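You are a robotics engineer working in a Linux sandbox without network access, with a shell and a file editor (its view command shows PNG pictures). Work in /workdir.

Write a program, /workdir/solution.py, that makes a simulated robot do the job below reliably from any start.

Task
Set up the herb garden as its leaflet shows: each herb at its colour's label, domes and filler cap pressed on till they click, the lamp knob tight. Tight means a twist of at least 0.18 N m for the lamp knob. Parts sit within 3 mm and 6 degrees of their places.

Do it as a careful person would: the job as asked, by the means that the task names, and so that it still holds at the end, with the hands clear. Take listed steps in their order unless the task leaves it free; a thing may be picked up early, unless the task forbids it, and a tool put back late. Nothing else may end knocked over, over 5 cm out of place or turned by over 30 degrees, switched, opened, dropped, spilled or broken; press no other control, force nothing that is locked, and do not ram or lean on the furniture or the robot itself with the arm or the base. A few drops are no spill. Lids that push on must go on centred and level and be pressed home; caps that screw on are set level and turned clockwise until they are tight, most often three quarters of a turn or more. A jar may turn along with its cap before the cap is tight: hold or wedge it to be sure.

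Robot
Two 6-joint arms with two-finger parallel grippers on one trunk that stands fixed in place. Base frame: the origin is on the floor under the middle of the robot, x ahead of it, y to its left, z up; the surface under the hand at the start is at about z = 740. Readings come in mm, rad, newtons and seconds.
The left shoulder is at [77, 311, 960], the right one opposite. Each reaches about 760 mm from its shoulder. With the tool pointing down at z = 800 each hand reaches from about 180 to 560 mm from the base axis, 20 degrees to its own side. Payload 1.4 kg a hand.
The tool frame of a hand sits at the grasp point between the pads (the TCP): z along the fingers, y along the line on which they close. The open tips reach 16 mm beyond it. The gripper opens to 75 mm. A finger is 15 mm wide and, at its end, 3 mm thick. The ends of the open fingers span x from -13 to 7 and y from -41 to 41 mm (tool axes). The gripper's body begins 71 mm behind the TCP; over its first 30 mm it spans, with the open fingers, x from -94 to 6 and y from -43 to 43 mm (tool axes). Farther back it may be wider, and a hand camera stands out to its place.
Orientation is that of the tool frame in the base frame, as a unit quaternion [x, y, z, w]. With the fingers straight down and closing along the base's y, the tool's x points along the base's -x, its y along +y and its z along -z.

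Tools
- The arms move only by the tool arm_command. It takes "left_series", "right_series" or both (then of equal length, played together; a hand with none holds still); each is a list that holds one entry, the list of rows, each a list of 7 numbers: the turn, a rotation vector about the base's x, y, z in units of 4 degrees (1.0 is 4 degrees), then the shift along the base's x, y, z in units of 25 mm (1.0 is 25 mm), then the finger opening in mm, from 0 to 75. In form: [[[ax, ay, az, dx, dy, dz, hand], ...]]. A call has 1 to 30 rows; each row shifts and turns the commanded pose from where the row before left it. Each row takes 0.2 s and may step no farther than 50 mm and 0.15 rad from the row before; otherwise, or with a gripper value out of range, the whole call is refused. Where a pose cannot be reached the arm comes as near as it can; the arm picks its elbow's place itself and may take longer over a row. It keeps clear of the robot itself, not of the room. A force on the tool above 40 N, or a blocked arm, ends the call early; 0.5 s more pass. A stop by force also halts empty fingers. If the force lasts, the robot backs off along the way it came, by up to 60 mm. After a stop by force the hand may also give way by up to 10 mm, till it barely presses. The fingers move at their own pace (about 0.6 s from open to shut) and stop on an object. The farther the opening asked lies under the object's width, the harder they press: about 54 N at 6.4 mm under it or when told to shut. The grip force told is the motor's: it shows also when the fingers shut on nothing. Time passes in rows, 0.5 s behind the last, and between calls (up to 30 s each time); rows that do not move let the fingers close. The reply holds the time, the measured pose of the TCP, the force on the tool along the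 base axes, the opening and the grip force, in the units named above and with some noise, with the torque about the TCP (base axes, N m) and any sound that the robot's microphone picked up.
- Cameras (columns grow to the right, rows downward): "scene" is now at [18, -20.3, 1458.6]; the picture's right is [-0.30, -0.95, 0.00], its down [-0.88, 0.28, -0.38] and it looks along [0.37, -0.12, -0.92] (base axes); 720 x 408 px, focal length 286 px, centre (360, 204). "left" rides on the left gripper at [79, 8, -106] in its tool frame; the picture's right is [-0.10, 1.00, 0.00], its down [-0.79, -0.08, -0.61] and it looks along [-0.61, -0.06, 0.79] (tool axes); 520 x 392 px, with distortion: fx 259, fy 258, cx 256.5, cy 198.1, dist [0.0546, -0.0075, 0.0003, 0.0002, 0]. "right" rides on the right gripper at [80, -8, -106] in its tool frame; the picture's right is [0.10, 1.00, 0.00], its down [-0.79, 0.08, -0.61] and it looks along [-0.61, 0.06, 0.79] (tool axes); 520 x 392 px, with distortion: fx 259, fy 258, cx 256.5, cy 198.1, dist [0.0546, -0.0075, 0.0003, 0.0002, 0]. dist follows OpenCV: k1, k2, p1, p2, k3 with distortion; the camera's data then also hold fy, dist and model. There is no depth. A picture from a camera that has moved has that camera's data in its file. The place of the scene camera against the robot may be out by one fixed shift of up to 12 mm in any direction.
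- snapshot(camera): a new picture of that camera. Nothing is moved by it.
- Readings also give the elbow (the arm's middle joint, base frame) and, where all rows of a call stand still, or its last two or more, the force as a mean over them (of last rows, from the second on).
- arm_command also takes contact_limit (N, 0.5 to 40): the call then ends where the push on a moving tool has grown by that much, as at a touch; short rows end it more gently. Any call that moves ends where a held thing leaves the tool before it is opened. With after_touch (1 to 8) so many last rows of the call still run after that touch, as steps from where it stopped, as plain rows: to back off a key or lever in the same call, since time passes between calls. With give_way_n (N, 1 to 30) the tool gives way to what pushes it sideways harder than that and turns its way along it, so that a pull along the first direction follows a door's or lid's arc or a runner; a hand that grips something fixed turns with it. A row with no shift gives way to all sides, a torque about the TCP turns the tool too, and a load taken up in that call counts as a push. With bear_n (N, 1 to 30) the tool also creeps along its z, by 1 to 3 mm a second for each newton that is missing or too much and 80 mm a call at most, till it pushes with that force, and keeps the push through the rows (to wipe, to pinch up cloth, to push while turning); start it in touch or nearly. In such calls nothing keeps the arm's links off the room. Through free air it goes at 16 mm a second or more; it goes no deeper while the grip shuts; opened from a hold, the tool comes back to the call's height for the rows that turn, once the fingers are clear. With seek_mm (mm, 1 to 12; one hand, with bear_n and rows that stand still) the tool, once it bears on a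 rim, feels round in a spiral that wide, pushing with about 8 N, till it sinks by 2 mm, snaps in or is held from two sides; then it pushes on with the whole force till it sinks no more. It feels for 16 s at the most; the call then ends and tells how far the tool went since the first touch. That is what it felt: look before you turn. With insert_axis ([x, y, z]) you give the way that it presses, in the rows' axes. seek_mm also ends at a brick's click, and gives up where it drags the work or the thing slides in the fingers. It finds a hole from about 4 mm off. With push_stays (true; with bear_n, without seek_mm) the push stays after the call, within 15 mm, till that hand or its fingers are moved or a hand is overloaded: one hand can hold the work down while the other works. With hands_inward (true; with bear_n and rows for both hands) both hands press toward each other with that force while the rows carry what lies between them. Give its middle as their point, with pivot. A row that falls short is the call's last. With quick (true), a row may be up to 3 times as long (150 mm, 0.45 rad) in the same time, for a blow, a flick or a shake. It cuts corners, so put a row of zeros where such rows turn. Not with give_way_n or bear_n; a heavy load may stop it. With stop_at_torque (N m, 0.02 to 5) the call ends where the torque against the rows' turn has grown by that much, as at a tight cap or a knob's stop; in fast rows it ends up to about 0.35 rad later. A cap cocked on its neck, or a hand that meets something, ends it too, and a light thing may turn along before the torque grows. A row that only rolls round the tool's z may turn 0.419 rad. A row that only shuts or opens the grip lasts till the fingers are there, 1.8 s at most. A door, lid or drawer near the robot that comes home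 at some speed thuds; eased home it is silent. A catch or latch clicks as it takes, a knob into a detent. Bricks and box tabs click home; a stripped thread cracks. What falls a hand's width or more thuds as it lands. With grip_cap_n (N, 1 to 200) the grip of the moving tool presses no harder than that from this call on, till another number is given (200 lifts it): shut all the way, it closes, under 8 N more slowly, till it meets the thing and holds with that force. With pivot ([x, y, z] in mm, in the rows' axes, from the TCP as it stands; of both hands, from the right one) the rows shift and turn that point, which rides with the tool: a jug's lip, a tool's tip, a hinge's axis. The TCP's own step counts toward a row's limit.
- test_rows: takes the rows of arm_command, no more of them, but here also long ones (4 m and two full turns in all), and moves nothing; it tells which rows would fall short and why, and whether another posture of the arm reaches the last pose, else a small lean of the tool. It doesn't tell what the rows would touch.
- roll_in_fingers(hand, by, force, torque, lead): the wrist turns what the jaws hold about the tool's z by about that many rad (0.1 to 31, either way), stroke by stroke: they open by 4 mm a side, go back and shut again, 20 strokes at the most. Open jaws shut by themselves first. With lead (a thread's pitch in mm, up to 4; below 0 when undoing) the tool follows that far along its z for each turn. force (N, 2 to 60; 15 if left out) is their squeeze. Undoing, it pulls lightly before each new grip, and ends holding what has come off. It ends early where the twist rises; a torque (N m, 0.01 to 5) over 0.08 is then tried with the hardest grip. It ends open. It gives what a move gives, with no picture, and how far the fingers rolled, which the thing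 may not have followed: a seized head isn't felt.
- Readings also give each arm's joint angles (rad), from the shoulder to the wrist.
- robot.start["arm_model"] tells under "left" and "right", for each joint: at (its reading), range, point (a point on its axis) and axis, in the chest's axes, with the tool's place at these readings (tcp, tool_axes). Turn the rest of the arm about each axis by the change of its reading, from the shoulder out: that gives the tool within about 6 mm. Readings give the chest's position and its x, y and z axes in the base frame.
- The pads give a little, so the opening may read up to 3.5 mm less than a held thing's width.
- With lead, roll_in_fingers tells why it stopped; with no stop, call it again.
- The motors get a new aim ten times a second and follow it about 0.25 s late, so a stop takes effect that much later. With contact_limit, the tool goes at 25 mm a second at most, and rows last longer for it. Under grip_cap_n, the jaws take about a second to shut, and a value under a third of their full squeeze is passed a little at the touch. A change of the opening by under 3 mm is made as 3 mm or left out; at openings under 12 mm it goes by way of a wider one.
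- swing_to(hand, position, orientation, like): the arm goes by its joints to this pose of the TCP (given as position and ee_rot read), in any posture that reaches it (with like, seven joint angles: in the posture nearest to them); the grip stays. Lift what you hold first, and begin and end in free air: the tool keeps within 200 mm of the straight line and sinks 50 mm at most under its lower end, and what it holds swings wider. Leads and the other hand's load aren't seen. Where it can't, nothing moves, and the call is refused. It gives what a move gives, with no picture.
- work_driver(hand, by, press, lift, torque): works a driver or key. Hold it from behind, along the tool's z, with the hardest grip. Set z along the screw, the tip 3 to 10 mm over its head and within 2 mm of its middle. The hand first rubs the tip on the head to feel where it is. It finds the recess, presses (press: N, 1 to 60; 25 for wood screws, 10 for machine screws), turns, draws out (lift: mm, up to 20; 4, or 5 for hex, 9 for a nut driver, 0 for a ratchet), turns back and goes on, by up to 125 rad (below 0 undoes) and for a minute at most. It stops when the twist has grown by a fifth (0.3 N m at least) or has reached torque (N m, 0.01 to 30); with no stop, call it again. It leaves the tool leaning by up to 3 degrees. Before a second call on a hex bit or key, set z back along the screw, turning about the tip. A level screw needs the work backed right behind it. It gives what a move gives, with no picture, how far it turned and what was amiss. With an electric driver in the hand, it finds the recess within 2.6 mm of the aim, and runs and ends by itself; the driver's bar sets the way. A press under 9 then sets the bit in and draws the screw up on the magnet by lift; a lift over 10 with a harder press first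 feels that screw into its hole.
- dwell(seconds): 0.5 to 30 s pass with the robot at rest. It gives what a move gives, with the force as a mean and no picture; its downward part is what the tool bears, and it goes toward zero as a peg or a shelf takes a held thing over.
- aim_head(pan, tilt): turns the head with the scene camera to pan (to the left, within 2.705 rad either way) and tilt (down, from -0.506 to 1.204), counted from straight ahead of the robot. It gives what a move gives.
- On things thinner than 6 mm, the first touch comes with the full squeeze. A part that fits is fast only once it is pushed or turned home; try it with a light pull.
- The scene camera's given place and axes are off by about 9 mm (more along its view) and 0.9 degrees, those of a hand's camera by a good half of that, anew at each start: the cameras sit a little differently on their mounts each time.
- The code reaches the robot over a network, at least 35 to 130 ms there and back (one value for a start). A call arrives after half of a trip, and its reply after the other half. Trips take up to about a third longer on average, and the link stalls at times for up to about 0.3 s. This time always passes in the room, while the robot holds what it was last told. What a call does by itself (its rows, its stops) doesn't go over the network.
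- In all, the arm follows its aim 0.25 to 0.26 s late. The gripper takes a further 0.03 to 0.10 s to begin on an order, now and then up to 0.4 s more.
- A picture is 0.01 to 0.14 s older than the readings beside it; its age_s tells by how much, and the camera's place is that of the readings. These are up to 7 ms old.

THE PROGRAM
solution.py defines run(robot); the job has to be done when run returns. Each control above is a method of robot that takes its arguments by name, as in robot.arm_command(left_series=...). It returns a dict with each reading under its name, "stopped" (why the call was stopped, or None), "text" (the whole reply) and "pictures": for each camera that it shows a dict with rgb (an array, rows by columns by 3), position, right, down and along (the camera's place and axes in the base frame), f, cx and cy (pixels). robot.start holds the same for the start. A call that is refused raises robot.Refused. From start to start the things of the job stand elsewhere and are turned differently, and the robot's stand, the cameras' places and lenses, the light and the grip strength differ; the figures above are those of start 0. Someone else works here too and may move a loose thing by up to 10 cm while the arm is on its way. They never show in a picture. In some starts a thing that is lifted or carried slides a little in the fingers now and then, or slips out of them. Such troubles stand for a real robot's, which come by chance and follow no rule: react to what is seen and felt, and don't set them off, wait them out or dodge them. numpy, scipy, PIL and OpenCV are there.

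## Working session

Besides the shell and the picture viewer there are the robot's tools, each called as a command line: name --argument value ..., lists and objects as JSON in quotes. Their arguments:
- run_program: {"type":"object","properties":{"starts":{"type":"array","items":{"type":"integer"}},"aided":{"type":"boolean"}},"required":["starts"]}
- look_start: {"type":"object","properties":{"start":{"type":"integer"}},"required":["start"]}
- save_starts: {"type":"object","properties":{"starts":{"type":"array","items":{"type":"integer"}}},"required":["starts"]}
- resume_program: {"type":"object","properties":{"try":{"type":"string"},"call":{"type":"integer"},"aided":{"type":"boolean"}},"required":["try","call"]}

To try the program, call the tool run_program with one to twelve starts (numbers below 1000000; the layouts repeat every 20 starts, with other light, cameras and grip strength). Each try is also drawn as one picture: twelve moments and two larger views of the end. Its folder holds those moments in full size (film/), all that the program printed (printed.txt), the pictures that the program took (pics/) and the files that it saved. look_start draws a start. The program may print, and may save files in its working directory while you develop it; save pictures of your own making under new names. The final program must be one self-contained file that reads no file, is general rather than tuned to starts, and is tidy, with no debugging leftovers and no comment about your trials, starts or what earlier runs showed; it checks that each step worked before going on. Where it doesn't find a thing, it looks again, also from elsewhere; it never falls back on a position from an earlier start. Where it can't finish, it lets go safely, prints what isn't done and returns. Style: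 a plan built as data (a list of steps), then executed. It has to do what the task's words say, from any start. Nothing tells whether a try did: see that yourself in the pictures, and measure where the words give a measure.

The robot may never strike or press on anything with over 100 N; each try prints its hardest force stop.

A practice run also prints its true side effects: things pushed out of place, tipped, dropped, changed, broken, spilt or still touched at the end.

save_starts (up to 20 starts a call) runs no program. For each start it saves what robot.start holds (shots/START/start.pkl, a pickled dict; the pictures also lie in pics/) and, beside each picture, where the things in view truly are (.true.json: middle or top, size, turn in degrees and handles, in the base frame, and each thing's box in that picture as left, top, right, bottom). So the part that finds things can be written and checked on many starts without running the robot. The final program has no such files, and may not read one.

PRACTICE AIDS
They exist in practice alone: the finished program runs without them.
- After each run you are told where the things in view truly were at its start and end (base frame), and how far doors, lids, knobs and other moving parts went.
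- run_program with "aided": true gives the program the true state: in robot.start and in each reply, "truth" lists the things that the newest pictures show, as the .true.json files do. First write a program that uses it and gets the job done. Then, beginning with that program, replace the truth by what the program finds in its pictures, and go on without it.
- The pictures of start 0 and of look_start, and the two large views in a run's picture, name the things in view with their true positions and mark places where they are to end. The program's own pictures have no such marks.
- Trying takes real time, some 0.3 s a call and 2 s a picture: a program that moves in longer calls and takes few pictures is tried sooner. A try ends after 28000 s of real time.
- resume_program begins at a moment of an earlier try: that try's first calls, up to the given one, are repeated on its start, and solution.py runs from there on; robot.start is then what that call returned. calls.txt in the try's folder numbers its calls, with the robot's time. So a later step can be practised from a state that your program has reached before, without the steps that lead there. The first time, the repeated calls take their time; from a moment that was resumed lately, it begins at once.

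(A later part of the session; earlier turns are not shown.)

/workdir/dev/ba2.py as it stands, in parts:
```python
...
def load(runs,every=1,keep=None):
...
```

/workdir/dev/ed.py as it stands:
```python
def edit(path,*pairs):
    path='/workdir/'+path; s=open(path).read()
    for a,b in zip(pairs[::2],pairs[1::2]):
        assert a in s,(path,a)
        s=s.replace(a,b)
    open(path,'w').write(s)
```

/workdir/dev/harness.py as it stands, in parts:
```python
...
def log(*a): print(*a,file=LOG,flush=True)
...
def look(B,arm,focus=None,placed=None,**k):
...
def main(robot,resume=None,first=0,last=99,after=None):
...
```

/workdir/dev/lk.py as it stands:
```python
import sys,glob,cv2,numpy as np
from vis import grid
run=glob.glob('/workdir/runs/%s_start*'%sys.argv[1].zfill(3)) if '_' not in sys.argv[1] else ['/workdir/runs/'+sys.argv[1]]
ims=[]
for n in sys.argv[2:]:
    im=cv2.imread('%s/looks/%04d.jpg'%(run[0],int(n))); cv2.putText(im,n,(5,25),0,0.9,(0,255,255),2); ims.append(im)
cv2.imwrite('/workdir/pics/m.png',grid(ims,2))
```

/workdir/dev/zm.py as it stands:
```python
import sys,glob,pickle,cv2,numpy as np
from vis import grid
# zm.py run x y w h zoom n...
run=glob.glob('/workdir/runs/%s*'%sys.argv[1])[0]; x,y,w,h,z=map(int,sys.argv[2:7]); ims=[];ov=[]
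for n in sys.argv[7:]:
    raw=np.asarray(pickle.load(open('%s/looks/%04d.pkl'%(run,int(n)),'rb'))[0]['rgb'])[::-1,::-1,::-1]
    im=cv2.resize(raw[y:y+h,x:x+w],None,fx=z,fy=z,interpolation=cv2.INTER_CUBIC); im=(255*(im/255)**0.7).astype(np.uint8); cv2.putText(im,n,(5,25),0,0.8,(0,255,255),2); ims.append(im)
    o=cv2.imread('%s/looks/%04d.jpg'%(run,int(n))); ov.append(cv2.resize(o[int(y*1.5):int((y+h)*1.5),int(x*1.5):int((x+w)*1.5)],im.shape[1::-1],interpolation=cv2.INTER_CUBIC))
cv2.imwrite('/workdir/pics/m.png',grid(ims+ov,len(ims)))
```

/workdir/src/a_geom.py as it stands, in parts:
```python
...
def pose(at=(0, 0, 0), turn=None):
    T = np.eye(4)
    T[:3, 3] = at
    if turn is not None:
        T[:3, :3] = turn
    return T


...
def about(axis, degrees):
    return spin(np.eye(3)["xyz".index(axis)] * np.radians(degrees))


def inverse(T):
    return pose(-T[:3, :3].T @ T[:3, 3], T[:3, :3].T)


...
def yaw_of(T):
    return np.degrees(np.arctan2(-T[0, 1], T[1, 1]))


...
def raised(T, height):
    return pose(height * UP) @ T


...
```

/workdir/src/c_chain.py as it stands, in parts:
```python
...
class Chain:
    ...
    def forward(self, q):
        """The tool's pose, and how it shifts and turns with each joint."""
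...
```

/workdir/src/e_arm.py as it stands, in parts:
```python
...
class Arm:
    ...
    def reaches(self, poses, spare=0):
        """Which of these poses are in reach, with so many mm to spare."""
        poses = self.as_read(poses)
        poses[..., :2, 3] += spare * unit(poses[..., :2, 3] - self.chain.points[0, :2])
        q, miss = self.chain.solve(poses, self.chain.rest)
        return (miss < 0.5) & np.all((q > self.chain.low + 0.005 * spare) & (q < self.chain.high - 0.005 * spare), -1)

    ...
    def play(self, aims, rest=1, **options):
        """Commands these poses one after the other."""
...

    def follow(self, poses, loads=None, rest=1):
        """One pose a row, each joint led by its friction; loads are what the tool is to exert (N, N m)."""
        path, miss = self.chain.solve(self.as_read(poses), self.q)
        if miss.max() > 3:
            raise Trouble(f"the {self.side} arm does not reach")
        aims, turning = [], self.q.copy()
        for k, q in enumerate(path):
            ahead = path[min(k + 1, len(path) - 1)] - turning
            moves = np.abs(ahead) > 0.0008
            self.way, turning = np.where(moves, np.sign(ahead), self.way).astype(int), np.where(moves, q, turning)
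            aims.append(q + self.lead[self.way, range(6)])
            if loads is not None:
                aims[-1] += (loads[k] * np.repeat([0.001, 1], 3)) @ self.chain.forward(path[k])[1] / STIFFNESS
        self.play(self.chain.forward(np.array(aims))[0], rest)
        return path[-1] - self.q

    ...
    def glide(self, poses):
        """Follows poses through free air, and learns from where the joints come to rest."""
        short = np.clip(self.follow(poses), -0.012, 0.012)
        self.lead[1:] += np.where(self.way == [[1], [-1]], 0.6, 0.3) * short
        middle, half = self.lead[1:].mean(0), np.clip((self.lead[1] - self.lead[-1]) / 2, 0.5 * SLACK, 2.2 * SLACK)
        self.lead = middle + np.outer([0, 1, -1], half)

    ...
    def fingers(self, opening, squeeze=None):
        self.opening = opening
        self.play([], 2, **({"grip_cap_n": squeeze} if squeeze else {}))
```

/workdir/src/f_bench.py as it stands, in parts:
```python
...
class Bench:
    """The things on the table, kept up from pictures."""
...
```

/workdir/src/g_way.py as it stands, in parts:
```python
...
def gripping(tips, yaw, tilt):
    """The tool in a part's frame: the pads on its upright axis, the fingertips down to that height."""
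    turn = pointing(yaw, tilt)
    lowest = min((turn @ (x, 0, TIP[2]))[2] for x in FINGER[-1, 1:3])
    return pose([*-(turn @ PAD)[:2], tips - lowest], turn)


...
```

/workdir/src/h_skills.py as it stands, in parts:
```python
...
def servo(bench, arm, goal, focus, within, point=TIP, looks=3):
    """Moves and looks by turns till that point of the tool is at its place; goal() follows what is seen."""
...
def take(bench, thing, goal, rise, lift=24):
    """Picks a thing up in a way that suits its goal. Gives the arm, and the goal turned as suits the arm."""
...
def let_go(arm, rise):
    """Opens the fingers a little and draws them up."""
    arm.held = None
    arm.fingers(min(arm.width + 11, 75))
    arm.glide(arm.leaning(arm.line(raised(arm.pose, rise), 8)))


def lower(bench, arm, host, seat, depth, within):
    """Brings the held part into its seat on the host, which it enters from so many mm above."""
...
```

View /workdir/pics/m.png

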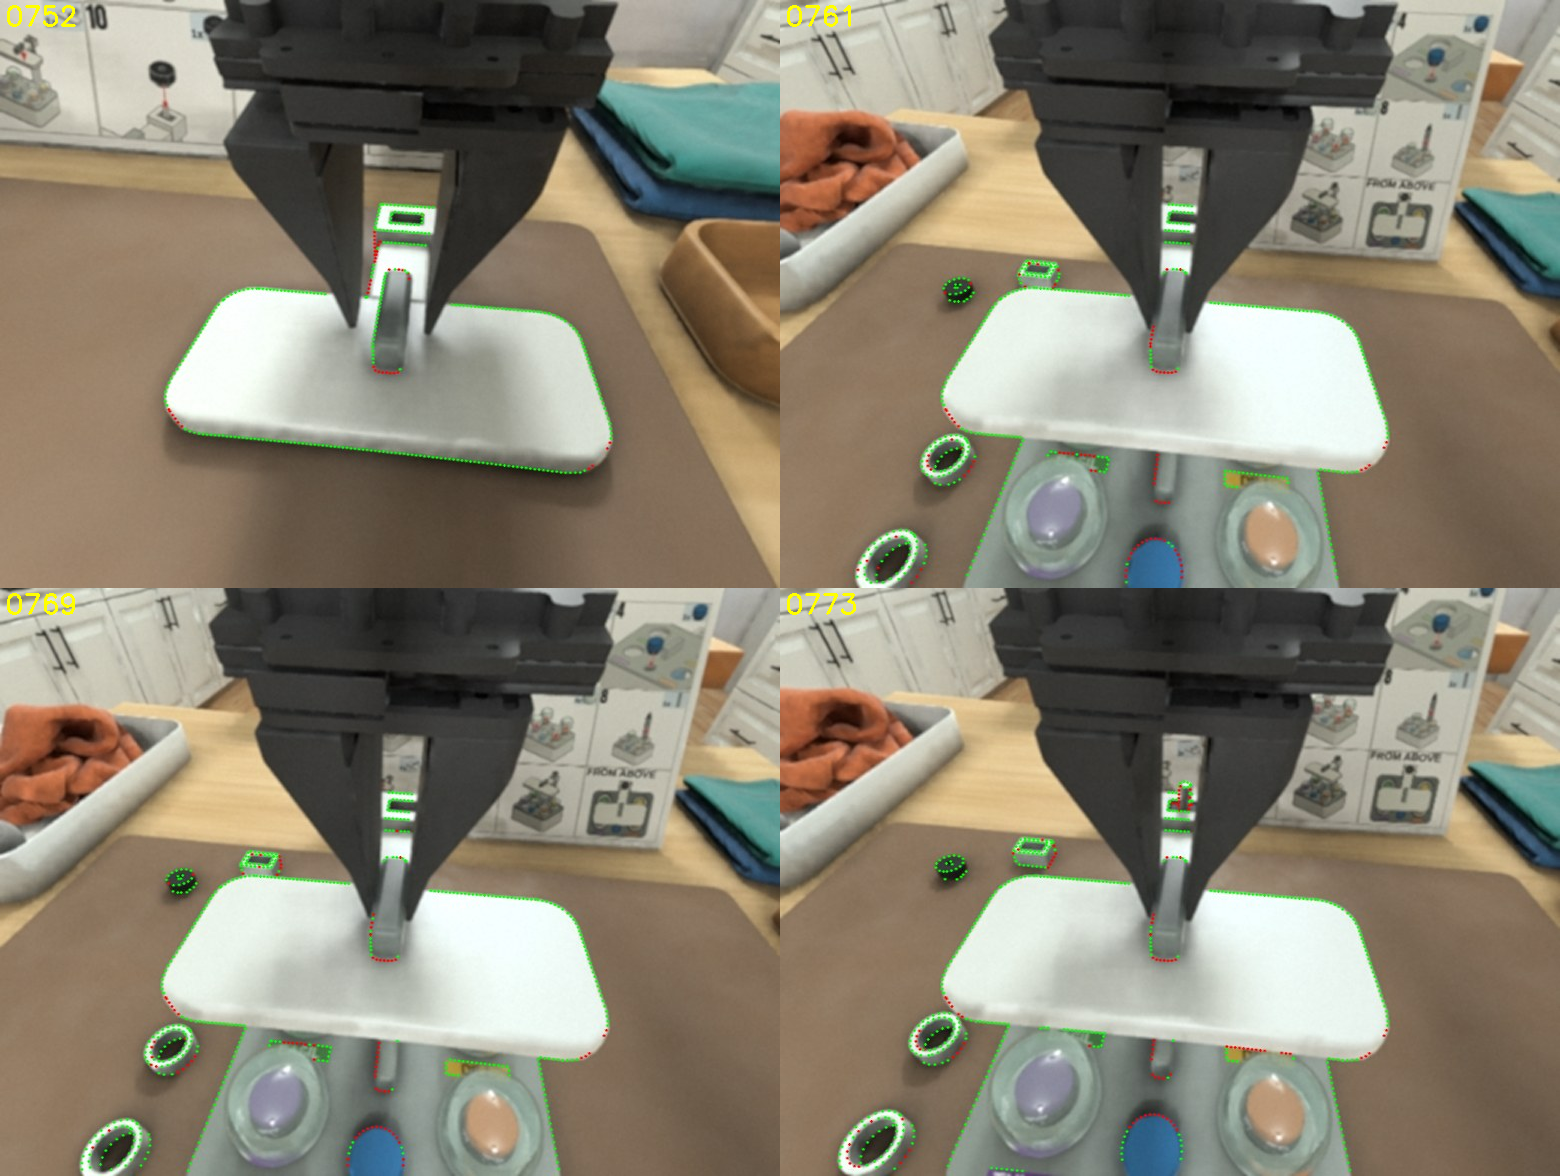

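```bash
cd /workdir/dev; python lk.py 18 776 788 815 825
```

```text
(no output)
```

View /workdir/pics/m.png

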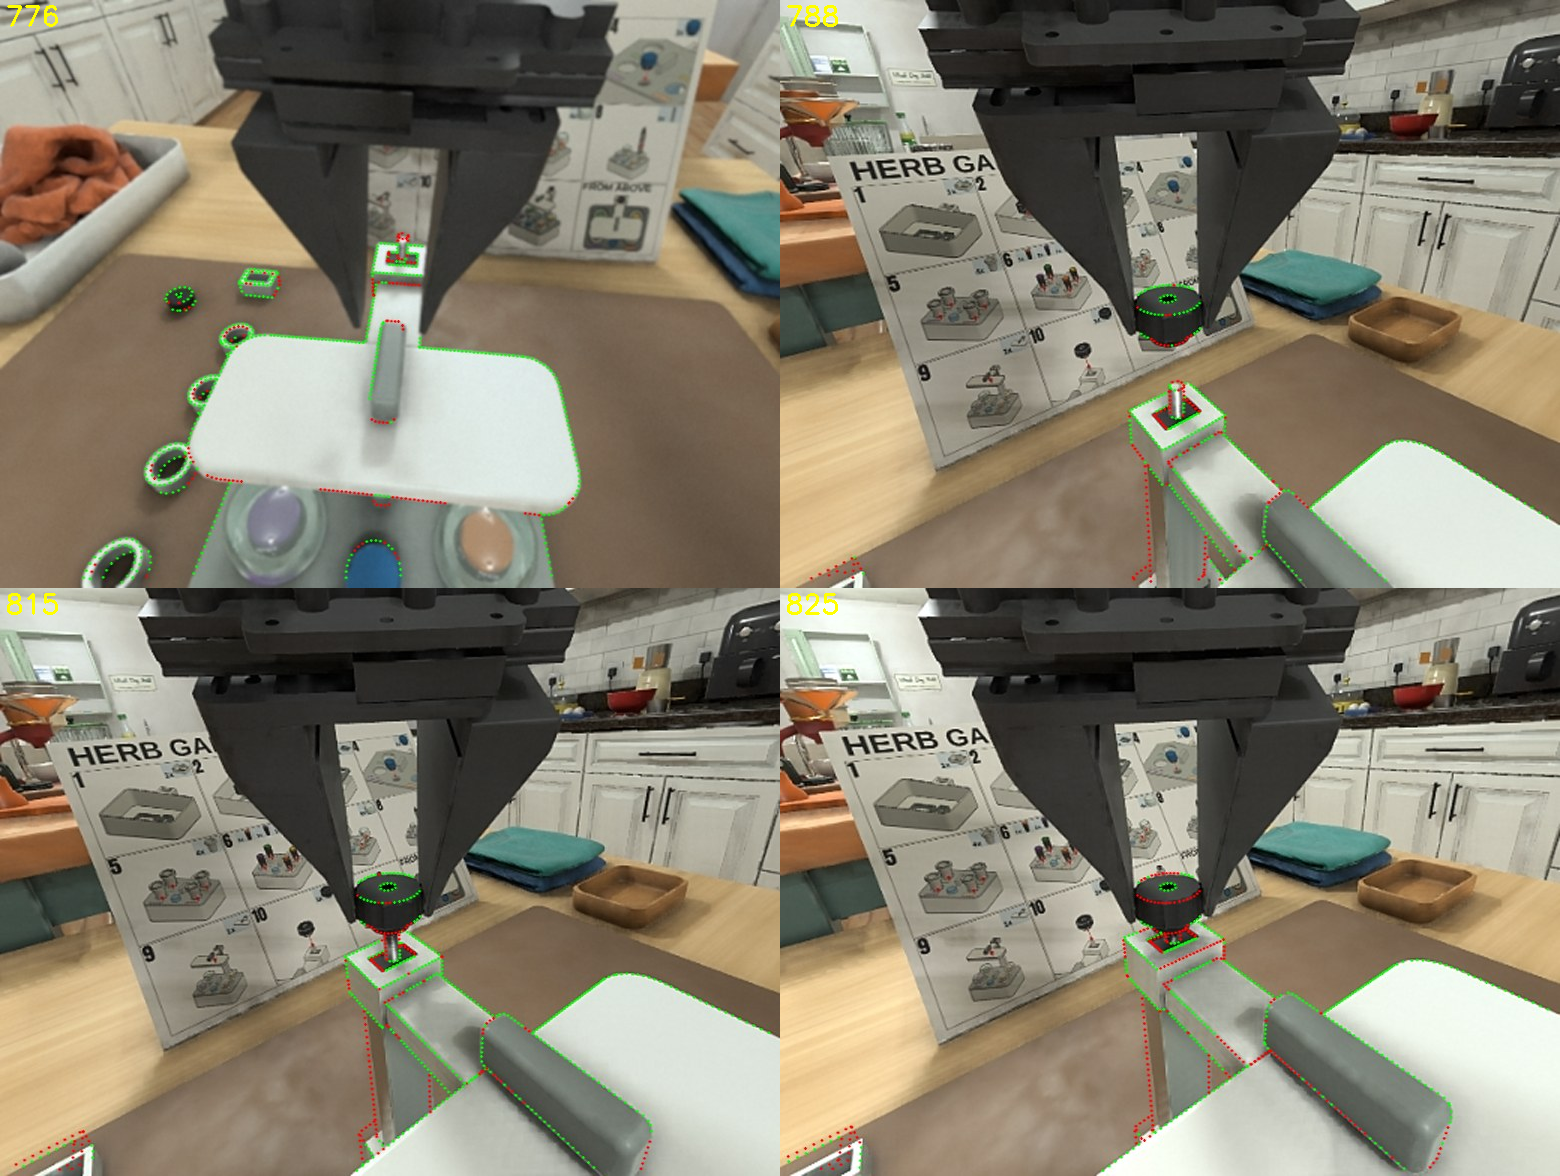

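```bash
cd /workdir/dev; python zm.py 018 215 175 90 90 4 779 788 815 825; python - <<'E'
import pickle,numpy as np
for n in (776,788,815,817,819,825):
    raw,S,side,tr=pickle.load(open(f'/workdir/runs/018_start0/looks/{n:04d}.pkl','rb'))
    print(n,[{k:v for k,v in e.items() if k not in('box',)} for e in tr if e['name'] in('lamp knob','grow lamp','lamp mast')])
E
```

```text
776 [{'name': 'lamp mast', 'centre': [480.0, -37.0, 845.0], 'size': [24.0, 14.0, 168.0], 'yaw': -90.0, 'tilt': 1, 'foot_top_z': [761.0, 929.0]}, {'name': 'grow lamp', 'centre': [426.0, -37.0, 908.0], 'size': [150.0, 130.0, 27.0], 'yaw': -90.0, 'tilt': 3, 'foot_top_z': [890.0, 925.0]}]
788 [{'name': 'lamp mast', 'centre': [480.0, -37.0, 845.0], 'size': [24.0, 14.0, 168.0], 'yaw': -90.0, 'tilt': 1, 'foot_top_z': [761.0, 929.0]}, {'name': 'grow lamp', 'centre': [426.0, -37.0, 908.0], 'size': [150.0, 130.0, 27.0], 'yaw': -90.0, 'tilt': 3, 'foot_top_z': [890.0, 925.0]}]
815 [{'name': 'lamp mast', 'centre': [480.0, -37.0, 845.0], 'size': [24.0, 14.0, 168.0], 'yaw': -90.0, 'tilt': 1, 'foot_top_z': [761.0, 929.0]}, {'name': 'grow lamp', 'centre': [426.0, -37.0, 908.0], 'size': [150.0, 130.0, 27.0], 'yaw': -90.0, 'tilt': 3, 'foot_top_z': [890.0, 925.0]}]
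817 [{'name': 'lamp mast', 'centre': [480.0, -37.0, 845.0], 'size': [24.0, 14.0, 168.0], 'yaw': -90.0, 'tilt': 1, 'foot_top_z': [761.0, 929.0]}, {'name': 'grow lamp', 'centre': [426.0, -38.0, 908.0], 'size': [150.0, 130.0, 27.0], 'yaw': -90.0, 'tilt': 3, 'foot_top_z': [890.0, 925.0]}]
819 [{'name': 'lamp mast', 'centre': [480.0, -38.0, 845.0], 'size': [24.0, 14.0, 168.0], 'yaw': -90.0, 'tilt': 1, 'foot_top_z': [761.0, 929.0]}, {'name': 'grow lamp', 'centre': [426.0, -39.0, 908.0], 'size': [150.0, 130.0, 27.0], 'yaw': -90.0, 'tilt': 3, 'foot_top_z': [890.0, 926.0]}]
825 [{'name': 'lamp mast', 'centre': [480.0, -39.0, 845.0], 'size': [24.0, 14.0, 168.0], 'yaw': -90.0, 'tilt': 1, 'foot_top_z': [761.0, 929.0]}, {'name': 'grow lamp', 'centre': [426.0, -40.0, 908.0], 'size': [150.0, 130.0, 27.0], 'yaw': -90.0, 'tilt': 4, 'foot_top_z': [889.0, 926.0]}]
```

View /workdir/pics/m.png

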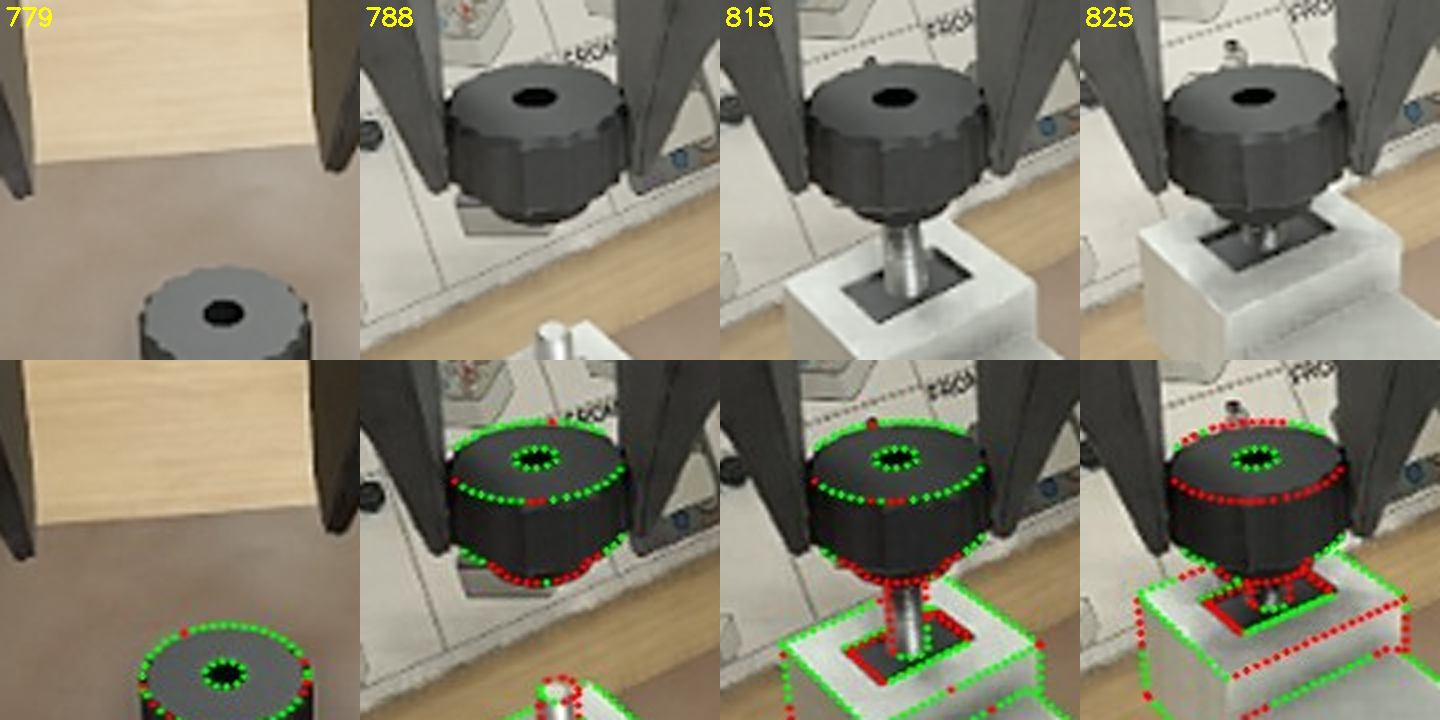

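```bash
cd /workdir/dev; cat > t26.py <<'E'
from vis import *
from g_way import *
class R: 
    def __init__(s,st): s.start=st
B=Bench(R(pickle.load(open('/workdir/shots/0/start.pkl','rb'))))
for a in B.arms: print(a.side,a.chain.low,a.chain.high, a.chain.points[0])
for xy in [(480,-38),(480,40),(480,120),(450,-38),(420,-38)]:
  for a in B.arms:
    print(xy,a.side,end=': ')
    for yaw in range(-120,121,20):
        T=np.array([pose((*xy,749+170))@gripping(5.5,yaw,t) for t in range(0,61,3)])
        ok=a.reaches(T,5)
        print('%d:%s'%(yaw,'%d-%d'%(3*np.flatnonzero(ok)[0],3*np.flatnonzero(ok)[-1]) if ok.any() else '-'),end=' ')
    print()
for s in range(20):
    st=pickle.load(open(f'/workdir/shots/{s}/start.pkl','rb')); print(np.round(st['chest position']),end=' ')
E
python t26.py
```

```text
left [-2.58 -1.54  0.03 -1.54  0.03 -2.06] [3.02 2.06 3.05 1.54 3.11 2.06] [ 60.12 299.88 919.1 ]
right [-2.58 -1.54  0.03 -1.54  0.03 -2.06] [3.02 2.06 3.05 1.54 3.11 2.06] [  59.88 -300.12  919.1 ]
(480, -38) left: -120:- -100:39-60 -80:27-60 -60:24-60 -40:24-60 -20:24-60 0:27-60 20:36-60 40:- 60:- 80:- 100:- 120:- 
(480, -38) right: -120:- -100:- -80:- -60:- -40:30-60 -20:18-60 0:15-60 20:15-60 40:15-60 60:15-60 80:18-60 100:24-60 120:- 
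(480, 40) left: -120:- -100:24-60 -80:18-60 -60:15-60 -40:15-60 -20:15-60 0:15-60 20:18-60 40:27-60 60:- 80:- 100:- 120:- 
(480, 40) right: -120:- -100:- -80:- -60:- -40:- -20:39-60 0:27-60 20:24-60 40:24-60 60:24-60 80:30-60 100:39-60 120:- 
(480, 120) left: -120:0-6 -100:6-60 -80:6-60 -60:6-60 -40:9-60 -20:9-60 0:6-60 20:6-60 40:6-60 60:6-42 80:0-3 100:- 120:- 
(480, 120) right: -120:- -100:- -80:- -60:- -40:- -20:- 0:45-60 20:39-60 40:36-60 60:36-60 80:42-60 100:54-60 120:- 
(450, -38) left: -120:- -100:27-60 -80:21-60 -60:18-60 -40:18-60 -20:18-60 0:21-60 20:30-60 40:- 60:- 80:- 100:- 120:- 
(450, -38) right: -120:- -100:- -80:0-0 -60:- -40:15-60 -20:12-60 0:9-60 20:9-60 40:9-60 60:9-60 80:9-60 100:12-60 120:- 
(420, -38) left: -120:42-60 -100:18-60 -80:15-60 -60:15-60 -40:15-60 -20:15-60 0:15-60 20:21-60 40:- 60:- 80:- 100:- 120:- 
(420, -38) right: -120:- -100:- -80:0-6 -60:0-12 -40:0-60 -20:3-60 0:6-60 20:6-60 40:6-60 60:6-60 80:6-60 100:3-60 120:0-45 
[ -0.  -0. 960.] [ -0.   0. 960.] [  0.  -0. 960.] [  0.  -0. 960.] [ -0.   0. 960.] [ -0.   0. 960.] [ -0.   0. 960.] [  0.  -0. 960.] [ -0.   0. 960.] [ -0.   0. 960.] [  0.   0. 960.] [  0.  -0. 960.] [ -0.  -0. 960.] [  0.   0. 960.] [  0.   0. 960.] [  0.   0. 960.] [  0.   0. 960.] [  0.   0. 960.] [ -0.   0. 960.] [ -0.   0. 960.] 
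```

```bash
cd /workdir; python - <<'E'
import sys; sys.path[:0]=['dev']
from ed import edit
edit('src/e_arm.py','def follow(self, poses, loads=None, rest=1):','def follow(self, poses, loads=None, rest=1, **options):','self.play(self.chain.forward(np.array(aims))[0], rest)','self.play(self.chain.forward(np.array(aims))[0], rest, **options)')
E
cat > dev/x_knob.py <<'E'
from harness import *
def hinged(at,turn): return pose(at,turn)@pose(-np.array(at,float))
def tk(B):
    B.robot.snapshot(camera='scene')
    return [(e['name'][:9],e['centre'],e['yaw'],e['tilt'],e['foot_top_z']) for e in B.robot.truth if e['name'] in('lamp knob','grow lamp','garden tank')]
def go(B):
    (tank,),(mast,),(lamp,),(knob,)=map(B.named,('tank','mast','lamp','knob'))
    sag=hinged((85,0,56),about('y',-0.9)); mast.pose=tank.pose@sag@inverse(tank.pose)@mast.pose
    lamp.pose=tank.pose@sag@hinged((80,0,147.6),about('y',-2.4))@pose((0,0,147.6))
    seat=sag@pose((85,0,172))
    arm,goal=take(B,knob,tank.pose@seat,25)
    seat=seat@pose(turn=about('z',yaw_of(inverse(tank.pose)@goal)))
    lower(B,arm,tank,seat,8,0.5)
    log(tk(B))
    yaws=np.arange(-120,121,5)
    for k in range(12):
        axis=tank.pose@pose(seat[:3,3],sag[:3,:3]); tool=arm.pose
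        way=[raised(axis@pose(turn=about('z',-a))@inverse(axis)@tool,-a/360*2) for a in range(5,125,5)]
        n=np.argmin(np.r_[arm.reaches(way,6),False]); way=way[:n]; arm.heard=''
        try:
            for part in np.array_split(np.array(way),2):
                lag=arm.follow(part,[[0,0,-2,0,0,0]]*len(part),stop_at_torque=0.3); log('  turned',len(part)*5,'lag',lag*1000,'F',arm.force,'T',arm.torque*100,'w',arm.width)
        except Trouble as e: log('  ',e,arm.force,arm.torque*100,'yaw',yaw_of(tool),yaw_of(arm.pose)); log(B.robot.last['text'][:600])
        B.look(arm,tank)
        arm.held=None; arm.fingers(37); knob.host=None
        knob.pose=tank.pose@pose((*seat[:2,3],(inverse(tank.pose)@knob.pose)[2,3]),sag[:3,:3])
        B.look(arm,tank,knob); log(k,tk(B))
        z=(inverse(tank.pose)@knob.pose)[2,3]
        at=lambda yaw: tank.pose@pose((*seat[:2,3],z))@gripping(5.5,yaw,30)
        ok=yaws[arm.reaches([at(y) for y in yaws],10)]; y0=yaw_of(inverse(tank.pose)@arm.pose)
        arm.glide([at(y) for y in np.linspace(y0,ok.max(),12)])
        knob.host=tank; knob.pose=tank.pose@pose((*seat[:2,3],z),sag[:3,:3])
        servo(B,arm,lambda:at(ok.max()),tank,1.0,PAD)
        arm.fingers(0,25); knob.host=None; arm.held,arm.grasp=knob,inverse(arm.pose)@knob.pose
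    let_go(arm,40)
E
cat > solution.py <<'E'
import sys; sys.path[:0]=['/workdir/src','/workdir/dev']
import harness,x_knob
def run(robot):
    harness.main(robot,resume='018_start0',first=19,last=18,after=x_knob.go)
E
```

```text
(no output)
```

resume_program --try "018_start0" --call 776 --aided true

```text
start 0: the program ran to its end; ended at 1282 s after 228 calls; force stops 0; side effects: none; picture: runs/019_start0/film.png
truly, at the start (base frame, mm): water pump middle [510.0, 265.0, 771.0], turned -90.0 degrees; pump filter middle [510.0, 191.0, 766.0], turned -90.0 degrees; grow deck middle [393.0, -40.0, 763.0], turned -90.0 degrees; grow basket middle [434.0, 265.0, 773.0], turned -90.0 degrees; basil plug middle [357.0, 118.0, 777.0], turned -90.0 degrees; grow basket middle [434.0, 191.0, 773.0], turned -90.0 degrees; dill plug middle [417.0, 118.0, 777.0], turned -90.0 degrees; grow basket middle [362.0, 265.0, 773.0], turned -90.0 degrees; thyme plug middle [477.0, 118.0, 777.0], turned -90.0 degrees; grow basket middle [362.0, 191.0, 773.0], turned -90.0 degrees; chive plug middle [537.0, 118.0, 777.0], turned -90.0 degrees; lamp mast middle [617.0, 125.0, 833.0], turned -90.0 degrees; grow lamp middle [570.0, -280.0, 762.0], turned -90.0 degrees; filler cap middle [582.0, 265.0, 759.0], turned -90.0 degrees; grow dome middle [360.0, -215.0, 767.0], turned -90.0 degrees; grow dome middle [360.0, -297.0, 767.0], turned -90.0 degrees
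truly, at the end (base frame, mm): grow deck middle [396.0, -37.0, 814.0], turned -90.0 degrees; grow basket middle [370.0, 15.0, 798.0], turned -91.0 degrees; grow basket middle [370.0, -90.0, 798.0], turned -104.0 degrees; dill plug middle [432.0, -89.0, 806.0], turned -105.0 degrees; thyme plug middle [370.0, 15.0, 806.0], turned -109.0 degrees; grow basket middle [432.0, -89.0, 798.0], turned -109.0 degrees; chive plug middle [370.0, -90.0, 806.0], turned -45.0 degrees; lamp mast middle [480.0, -37.0, 845.0], turned -90.0 degrees; grow lamp middle [426.0, -36.0, 908.0], turned -90.0 degrees; filler cap middle [352.0, -37.0, 814.0], turned -106.0 degrees; grow dome middle [432.0, -89.0, 833.0], turned -90.0 degrees; grow dome middle [370.0, -90.0, 833.0], turned -74.0 degrees; grow dome middle [370.0, 15.0, 833.0], turned -60.0 degrees; lamp knob middle [478.0, -36.0, 927.0], turned -84.0 degrees; garden tank middle [411.0, -37.0, 778.0], turned -90.0 degrees; brown board middle [492.0, -40.0, 753.0], turned -90.0 degrees
calls 1004 clock 1282 real 485
```

```bash
cd /workdir; grep -v '^[0-9]* [0-9]*s \(take\|go l\|servo\)' runs/019_start0/log.txt | cut -c1-420 | grep -v "^[0-9]* [0-9]*s go<" | head -120
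```

```text
== STEP 19 call 776 ['knob', (85, 0, 166)]
797 1038s lower<go l tcp[481 -38 977] fix[2.6 -1.6 -3.5 -0.2 0.1 -0.1] w25.0 | tank 0.81/350 d[0 0 0] | knob 0.87/67 rel[84.2 -2 207.5][-0.3 -0.8 0]
801 1041s lower l tcp[478 -37 953] fix[-0.5 -1.3 -0.1 0 0.1 -0.4] w25.0 | tank 0.79/440 d[-0.7 -0.6 -0.2] | knob 0.79/66 rel[82.7 0.2 183.8][0 -0.8 -0]
803 1043s lower<go l tcp[478 -38 944] fix[-0.6 0.2 -0.6 0 0.1 0] w25.0 | tank 0.78/443 d[-0.6 -0.4 -0] | knob 0.87/67 rel[83.4 -0.7 174.8][-0.2 -1 0]
805 1045s lower<go l tcp[479 -38 941] fix[-0.1 0.4 0.5 -0.2 -0.1 0.1] w25.0 | tank 0.77/439 d[-0.2 -0.1 0] | knob 0.82/67 rel[83.9 -0.7 171.8][-0.4 -1.1 0]
[('grow lamp', [426.0, -37.0, 908.0], -90.0, 3, [890.0, 925.0]), ('lamp knob', [478.0, -37.0, 930.0], -119.0, 1, [922.0, 938.0]), ('garden ta', [411.0, -37.0, 778.0], -90.0, 0, [749.0, 807.0])]
  turned 25 lag [ -1.7   5.1 -16.1  14.5  -7.1  -8.8] F [-2.8  2.3  0.7] T [-2. 11.  7.] w 25.0
  turned 20 lag [ -3.1  14.1 -28.9  22.9  -7.3  -9.3] F [ 0.1 -0.3  2.7] T [-1. 10. 10.] w 25.0
0 [('grow lamp', [426.0, -39.0, 908.0], -90.0, 3, [890.0, 926.0]), ('lamp knob', [478.0, -39.0, 930.0], -164.0, 1, [922.0, 938.0]), ('garden ta', [411.0, -37.0, 778.0], -90.0, 0, [749.0, 807.0])]
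  turned 40 lag [ -0.9   5.5 -12.9  12.1   2.   -6.3] F [ 4.6 -2.5  1.8] T [-4. 10.  7.] w 24.4
  turned 40 lag [  0.1  18.5 -41.   30.8   7.5  -8.3] F [ 0.6 -0.8  0.6] T [-9. 10.  7.] w 24.4
1 [('grow lamp', [426.0, -38.0, 908.0], -90.0, 3, [890.0, 925.0]), ('lamp knob', [478.0, -38.0, 930.0], 117.0, 1, [921.0, 938.0]), ('garden ta', [411.0, -37.0, 778.0], -90.0, 0, [749.0, 807.0])]
  turned 50 lag [-2.1  2.  -8.9 10.  -2.5 -7.4] F [ 0.3 -0.9  3. ] T [-7. 13.  3.] w 25.0
  turned 45 lag [ -1.6  18.2 -37.6  24.5   7.7  -8. ] F [ 4.4 -3.3  4. ] T [ 2. 22.  1.] w 25.0
2 [('grow lamp', [426.0, -37.0, 908.0], -90.0, 3, [890.0, 925.0])]
  turned 50 lag [ -2.9   6.2 -12.7  19.    3.5  -6. ] F [ 4.2 -3.4  2.3] T [-7. 18.  4.] w 24.7
  turned 45 lag [  0.1  16.  -35.3  32.   17.2 -13.9] F [ 4.  -3.   4.2] T [ 0. 33.  5.] w 24.7
3 [('grow lamp', [426.0, -37.0, 908.0], -90.0, 3, [890.0, 925.0])]
  turned 45 lag [ -1.7  -5.1   6.8  -2.2  -3.2 -13.6] F [ 3.4 -1.8  3.8] T [-2.  7. 10.] w 24.4
  turned 45 lag [ -1.4  13.2 -29.5  20.1   7.3  -8.9] F [-4.2  2.  -0.7] T [-9. 15.  5.] w 24.4
4 [('grow lamp', [426.0, -37.0, 908.0], -90.0, 3, [890.0, 925.0]), ('lamp knob', [478.0, -37.0, 929.0], -162.0, 1, [921.0, 937.0]), ('garden ta', [411.0, -37.0, 778.0], -90.0, 0, [749.0, 807.0])]
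  turned 45 lag [ -2.2  16.3 -31.4  28.3  -1.9  -8.4] F [ 3.  -3.3  2.8] T [ 2. 18.  4.] w 24.2
  turned 45 lag [ -2.7  22.2 -45.4  31.5   5.1 -13.7] F [-3.3  1.8  0.1] T [-2. 16.  3.] w 24.2
5 [('grow lamp', [426.0, -37.0, 908.0], -90.0, 3, [890.0, 925.0]), ('lamp knob', [478.0, -37.0, 929.0], 109.0, 1, [920.0, 937.0]), ('garden ta', [411.0, -37.0, 778.0], -90.0, 0, [749.0, 807.0])]
  turned 45 lag [ -0.2  13.7 -27.3  21.    0.5  -1.5] F [ 6.  -5.   4.5] T [ 6. 12.  3.] w 24.7
  turned 45 lag [ -1.9  27.9 -57.2  33.7   1.4  -0.9] F [-3.9  1.5  0.9] T [-4. -1.  5.] w 24.7
6 [('grow lamp', [426.0, -36.0, 908.0], -90.0, 3, [890.0, 926.0]), ('lamp knob', [478.0, -36.0, 928.0], 19.0, 1, [920.0, 937.0]), ('garden ta', [411.0, -37.0, 778.0], -90.0, 0, [749.0, 807.0])]
  turned 50 lag [ -1.8  -3.    1.    5.9  -9.3 -10.5] F [-3.   1.7  0.9] T [-8.  4.  5.] w 24.7
  turned 45 lag [ -1.   19.4 -41.5  32.6   5.2 -12.1] F [-3.2  1.7  0.4] T [-9. 29.  2.] w 24.7
7 [('grow lamp', [426.0, -37.0, 908.0], -90.0, 3, [890.0, 925.0])]
  turned 45 lag [ -2.4   5.2 -12.4  14.2  -0.3  -1.7] F [ 0.5 -2.3  0.4] T [-3.  1.  9.] w 24.7
  turned 45 lag [ -2.7  15.  -33.   26.3   8.4  -7.2] F [-6.4  2.4 -0.4] T [-2.  0.  4.] w 24.4
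8 [('grow lamp', [426.0, -37.0, 908.0], -90.0, 3, [890.0, 926.0]), ('lamp knob', [478.0, -36.0, 928.0], -164.0, 1, [920.0, 936.0])]
  turned 50 lag [-0.2 -0.5  0.1  2.8  3.4 -4.5] F [-6.1  3.1 -0.4] T [ -1. -12.   9.] w 25.0
  turned 45 lag [ -3.4  28.2 -53.3  32.9   2.6  -1.1] F [-6.4  2.   0.1] T [ 1. -5.  9.] w 25.0
9 [('grow lamp', [426.0, -35.0, 908.0], -90.0, 3, [889.0, 926.0])]
  turned 50 lag [-2.1 -2.  -3.3  9.3 -4.6 -3.3] F [-0.9  0.8 -0.1] T [ 4. -4.  6.] w 25.0
  turned 45 lag [ -4.7  16.2 -36.9  34.6   2.3  -6.8] F [ 1.5 -1.7  4.5] T [6. 1. 5.] w 25.0
10 [('grow lamp', [426.0, -35.0, 908.0], -90.0, 3, [889.0, 926.0]), ('lamp knob', [478.0, -35.0, 927.0], 6.0, 1, [919.0, 936.0]), ('garden ta', [411.0, -37.0, 778.0], -90.0, 0, [749.0, 807.0])]
  turned 45 lag [-3.4  2.  -5.5  8.1 -0.5 -1.2] F [ 2.1 -1.7  1.2] T [-1.  4.  9.] w 25.0
  turned 45 lag [ -3.2  21.1 -44.8  32.1   7.3  -6.4] F [-0.8  0.   2.4] T [2. 8. 6.] w 25.0
11 [('grow lamp', [426.0, -35.0, 908.0], -90.0, 3, [889.0, 926.0])]
```

```bash
cd /workdir; grep  '^[0-9]* [0-9]*s \(go\)' runs/019_start0/log.txt | cut -c1-200 | head -42; cd dev; python lk.py 19 $(ls ../runs/019_start0/looks/*.jpg | xargs -n1 basename | sed 's/.jpg//' | tail -5 | head -4| xargs)
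```

```text
809 1049s go l tcp[481 -37 940] fix[-0.3 0.2 -0.2 -0.4 0 0.2] w25.0 | tank 0.69/416 d[0 -0.1 0.1] | knob 0.67/67 rel[83 -1.9 171.2][-0.9 -1.2 -0] E:tan[0.9 -2.5 0] E:kno[1.5 -2.6 -1.8]
811 1050s go l tcp[479 -36 932] fix[-0.3 -0.3 -0.4 0.1 -0.1 0.1] w36.9 | tank 0.70/472 d[0.2 -0.3 0] | knob 0.92/81 rel[82.6 1.1 172.3][1.7 -0.6 -0] E:tan[1.1 -2.8 0] E:kno[1.5 -0.2 -0.7]
817 1057s go l tcp[478 -42 938] fix[0.8 0.2 1.5 0.6 -0.4 0.8] w36.9 | tank 0.71/485 d[0.3 0.4 0.1] E:tan[1.5 -2.4 0]
821 1060s go l tcp[475 -41 939] fix[-1.3 -0.6 -1.2 -0.1 0.1 -0.1] w36.9 | tank 0.71/453 d[0.6 0.5 0.3] E:tan[2 -1.8 0]
823 1061s go l tcp[477 -40 942] fix[-0.3 -0.2 1.1 -0.1 0 -0.3] w36.9 | tank 0.72/445 d[0.2 0.6 -0] E:tan[2.3 -1.2 0]
827 1068s go l tcp[482 -33 942] fix[1.8 1.3 -0.8 0 0.4 0.1] w24.4 | tank 0.76/441 d[0 0 0.1] | knob 0.20/68 SLID[0.8 -1.3 -2.6 -0.4 2 0.2] rel[82.6 1.3 172.1][1.5 -0.5 0] E:tan[2.3 -1.2 0] E:kno[2.5 1
829 1070s go l tcp[483 -33 941] fix[0 -0.5 -0.3 0.2 0 -0] w37.4 | tank 0.75/449 d[0.2 -0.2 -0] | knob 0.84/79 rel[82.4 1.2 172][1.8 -0.4 -0] E:tan[2.5 -1.5 0] E:kno[2.6 0.5 -1]
835 1077s go l tcp[478 -40 940] fix[-0.4 -1.6 -0.3 0.4 -0.1 0.2] w37.4 | tank 0.71/449 d[-0.6 -0.4 -0.2] E:tan[1.9 -1.9 0]
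839 1084s go l tcp[483 -34 937] fix[1.3 1.6 0 -0.3 0.4 -0.3] w25.0 | tank 0.73/472 d[0 0.1 0] | knob 0.80/65 rel[82.5 -0.5 171.4][-0.8 -0.3 -0] E:kno[2.1 -2.3 -0.6]
841 1086s go l tcp[482 -34 935] fix[-0.5 -0.6 -0.1 0.1 -0.4 -0.3] w36.9 | tank 0.75/482 d[0.2 -0.2 -0.2] | knob 0.97/83 rel[82.7 1.3 171.8][1.5 -0.6 -0]
844 1092s go l tcp[477 -42 939] fix[-0.3 -1 -0.1 0.4 0 0.7] w36.9 | tank 0.75/451 d[-0.5 -0.2 0.1] E:tan[1.6 -2.3 0]
848 1095s go l tcp[475 -43 950] fix[-0.4 -0.3 0.7 0.2 0 -0.1] w36.9 | tank 0.77/414 d[-0.5 -0.2 -0.1] E:tan[1.1 -2.5 0]
852 1099s go l tcp[474 -42 940] fix[-1.5 -1.7 -0.1 -0.2 -0.2 -0.2] w36.9 | tank 0.78/449 d[-0.2 -0.1 0] E:tan[0.9 -2.6 0]
856 1106s go l tcp[482 -33 932] fix[2.1 2.2 0.1 -0.5 0.6 -0.4] w24.7 | tank 0.73/504 d[0 0 0.1] | knob 0.28/67 SLID[1.8 -1.2 -0.5 -0.6 3.2 0.3] rel[83.1 0.3 171.1][1.5 -0.7 0]
858 1108s go l tcp[480 -29 921] fix[-1.2 -0.7 -0.6 0 -0.4 -0.4] w36.7 | tank 0.64/526 d[0.3 -0.4 -0.1] | knob 0.94/79 rel[82.6 1.5 171.6][1.4 -0.6 -0]
864 1117s go l tcp[476 -43 941] fix[0 -0.6 1.1 0.6 -0.2 1] w36.7 | tank 0.76/442 d[-0.6 -0.2 0.1] E:tan[0.6 -3.2 0]
868 1120s go l tcp[474 -45 938] fix[-2.3 -2.1 -0.5 -0.1 -0.1 -0.3] w36.7 | tank 0.75/451 d[-0.2 -0.1 0.2] E:tan[0.4 -3.2 0]
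870 1121s go l tcp[474 -42 939] fix[-0.1 0.5 -0.4 0.1 0.1 0] w36.7 | tank 0.70/471 d[-0.1 0 0] E:tan[0.2 -3.3 0]
874 1128s go l tcp[481 -35 938] fix[2 1.7 1 -0.7 0.2 -0.2] w24.4 | tank 0.81/452 d[0 -0.1 0] | knob 0.45/61 SLID[1.7 -0.4 -1.1 -0.3 2.7 0.2] rel[82.8 1.8 171.6][1.6 -0.6 0] E:tan[0.2 -3.3 0] E:kno[0.7
876 1130s go l tcp[480 -33 938] fix[-0.5 0.1 -0.3 0 -0.1 -0.1] w37.4 | tank 0.78/444 d[0.1 -0.2 -0] | knob 0.87/80 rel[82.8 0.9 171.3][1.2 -0.8 -0] E:tan[0.4 -3.6 0] E:kno[0.8 -3 -0.7]
882 1136s go l tcp[476 -44 939] fix[0.2 -0.7 -0.7 0.7 -0.1 0.6] w37.4 | tank 0.78/444 d[-0.2 -0.1 -0] E:tan[0.1 -3.6 0]
885 1138s go l tcp[474 -44 938] fix[-1.3 -1.4 -0.6 0 0.1 -0.3] w37.4 | tank 0.74/448 d[0.1 0.2 0] E:tan[0.3 -3.5 0]
887 1140s go l tcp[475 -42 940] fix[0 0 1.6 -0.1 -0.1 0] w37.4 | tank 0.71/470 d[-0.1 0 -0] E:tan[0.1 -3.5 0]
891 1147s go l tcp[481 -35 939] fix[1.7 1.8 0.1 -0.5 0.4 -0.4] w24.2 | tank 0.81/445 d[0 0 0] | knob 0.88/63 rel[82.8 -0.5 170.7][-1 -0.4 -0] E:tan[0.1 -3.5 0] E:kno[0.6 -4.2 -1.3]
893 1149s go l tcp[480 -35 936] fix[0.2 0.8 -1.2 0.1 -0.2 0] w37.2 | tank 0.73/457 d[0.2 -0.4 -0] | knob 0.92/81 rel[82.8 1.5 171.2][1.6 -1 -0] E:tan[0.3 -4 0] E:kno[0.7 -3 -0.8]
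896 1152s go l tcp[474 -44 940] fix[-0.5 -1.1 0.7 0.6 -0.2 0.6] w37.2 | tank 0.78/443 d[-0.3 -0.2 0] E:tan[-0.1 -4.1 0]
899 1155s go l tcp[472 -44 937] fix[-2.3 -2.7 -0.4 -0.1 0.1 -0.3] w37.2 | tank 0.76/451 d[0.1 0.1 0.1] E:tan[0 -4 0]
903 1158s go l tcp[474 -40 935] fix[0.9 1.3 0.6 0 -0.2 0.2] w37.2 | tank 0.72/485 d[-0.4 -0.2 0.1] E:tan[-0.4 -4.2 0]
907 1165s go l tcp[480 -36 937] fix[0.3 0.1 0.3 -0.1 0.3 -0.3] w24.7 | tank 0.78/446 d[0 0.1 0] | knob 0.60/70 SLID[0.9 1.1 -1 0 1.8 -0] rel[82.6 0.9 170.7][1.5 -0.6 0] E:tan[-0.4 -4.1 0] E:kno[0 -4.5
909 1167s go l tcp[480 -36 935] fix[0.6 0.7 -0.3 -0.1 -0.2 -0.2] w36.7 | tank 0.76/453 d[0.1 -0.3 -0.1] | knob 0.83/81 rel[82.9 1.3 171][1.3 -0.8 -0] E:tan[-0.3 -4.4 0] E:kno[0.3 -4.5 0]
915 1174s go l tcp[473 -44 937] fix[-0.1 -1.5 0.2 0.6 0 0.6] w36.7 | tank 0.71/452 d[-0.2 -0.2 0] E:tan[-0.5 -4.6 0]
919 1181s go l tcp[480 -35 936] fix[0.8 1.7 -0.5 -0.8 0.7 -0.4] w24.7 | tank 0.71/468 d[0 0 -0] | knob 0.71/61 rel[83.1 -0.4 169.6][-1.4 -0.2 -0]
921 1183s go l tcp[479 -34 934] fix[-0.1 -0.5 0.5 -0.1 -0.6 -0.3] w36.7 | tank 0.71/497 d[0.3 -0.4 -0.2] | knob 0.93/79 rel[82.5 1.6 170.6][1.5 -0.7 -0]
927 1192s go l tcp[473 -45 936] fix[-1.7 -1.9 -0.9 0.7 -0.1 0.5] w36.7 | tank 0.78/449 d[0.1 0.1 0.2] E:tan[-0.1 -4.8 0]
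931 1195s go l tcp[474 -43 939] fix[-0.8 -0.6 0 -0.1 0 -0.1] w36.7 | tank 0.80/445 d[0 0 0.1] E:tan[-0.1 -4.7 0]
935 1202s go l tcp[480 -36 939] fix[2 2.3 1.5 -0.5 0.1 -0] w24.4 | tank 0.78/450 d[0 0 0] | knob 0.14/62 SLID[2.1 -0.9 0.2 0 2.7 -0] rel[82.7 0.9 170.1][1.5 -0.5 0] E:tan[-0.1 -4.8 0] E:kno[0.3 -5.1 -
937 1204s go l tcp[481 -34 937] fix[0.2 0.3 -1 0.2 0 -0.1] w36.4 | tank 0.79/456 d[0.2 -0.3 -0.1] | knob 0.86/80 rel[82.7 1.3 170.5][1.4 -0.8 -0] E:kno[0.5 -5.1 -0.5]
940 1207s go l tcp[475 -45 939] fix[-0.3 -1.4 0 0.5 0 0.6] w36.4 | tank 0.78/442 d[-0.2 0 0] E:tan[-0.1 -5.1 0]
944 1211s go l tcp[473 -45 938] fix[-1.5 -1.2 0.1 0 -0.1 -0.2] w36.4 | tank 0.74/448 d[-0.3 -0.2 0.1] E:tan[-0.5 -5.3 0]
948 1214s go l tcp[472 -42 931] fix[-0.5 -1.3 1.3 -0.3 -0.3 0] w36.4 | tank 0.73/492 d[-0.3 -0.1 0.1] E:tan[-0.8 -5.4 0]
952 1221s go l tcp[480 -37 929] fix[1.5 1.5 -1.7 0.4 0.7 -0.1] w25.0 | tank 0.71/481 d[0 0 0] | knob 0.50/67 SLID[0 0.1 -1 -0.1 1.5 0.1] rel[82.7 0.6 169.7][1.5 -0.7 0]
954 1222s go l tcp[480 -36 929] fix[0.5 -0.2 -0.2 -0.1 0 -0.1] w36.9 | tank 0.66/504 d[0.2 -0.3 -0.1] | knob 0.94/82 rel[82.7 1.5 170][1.6 -0.8 -0]
```

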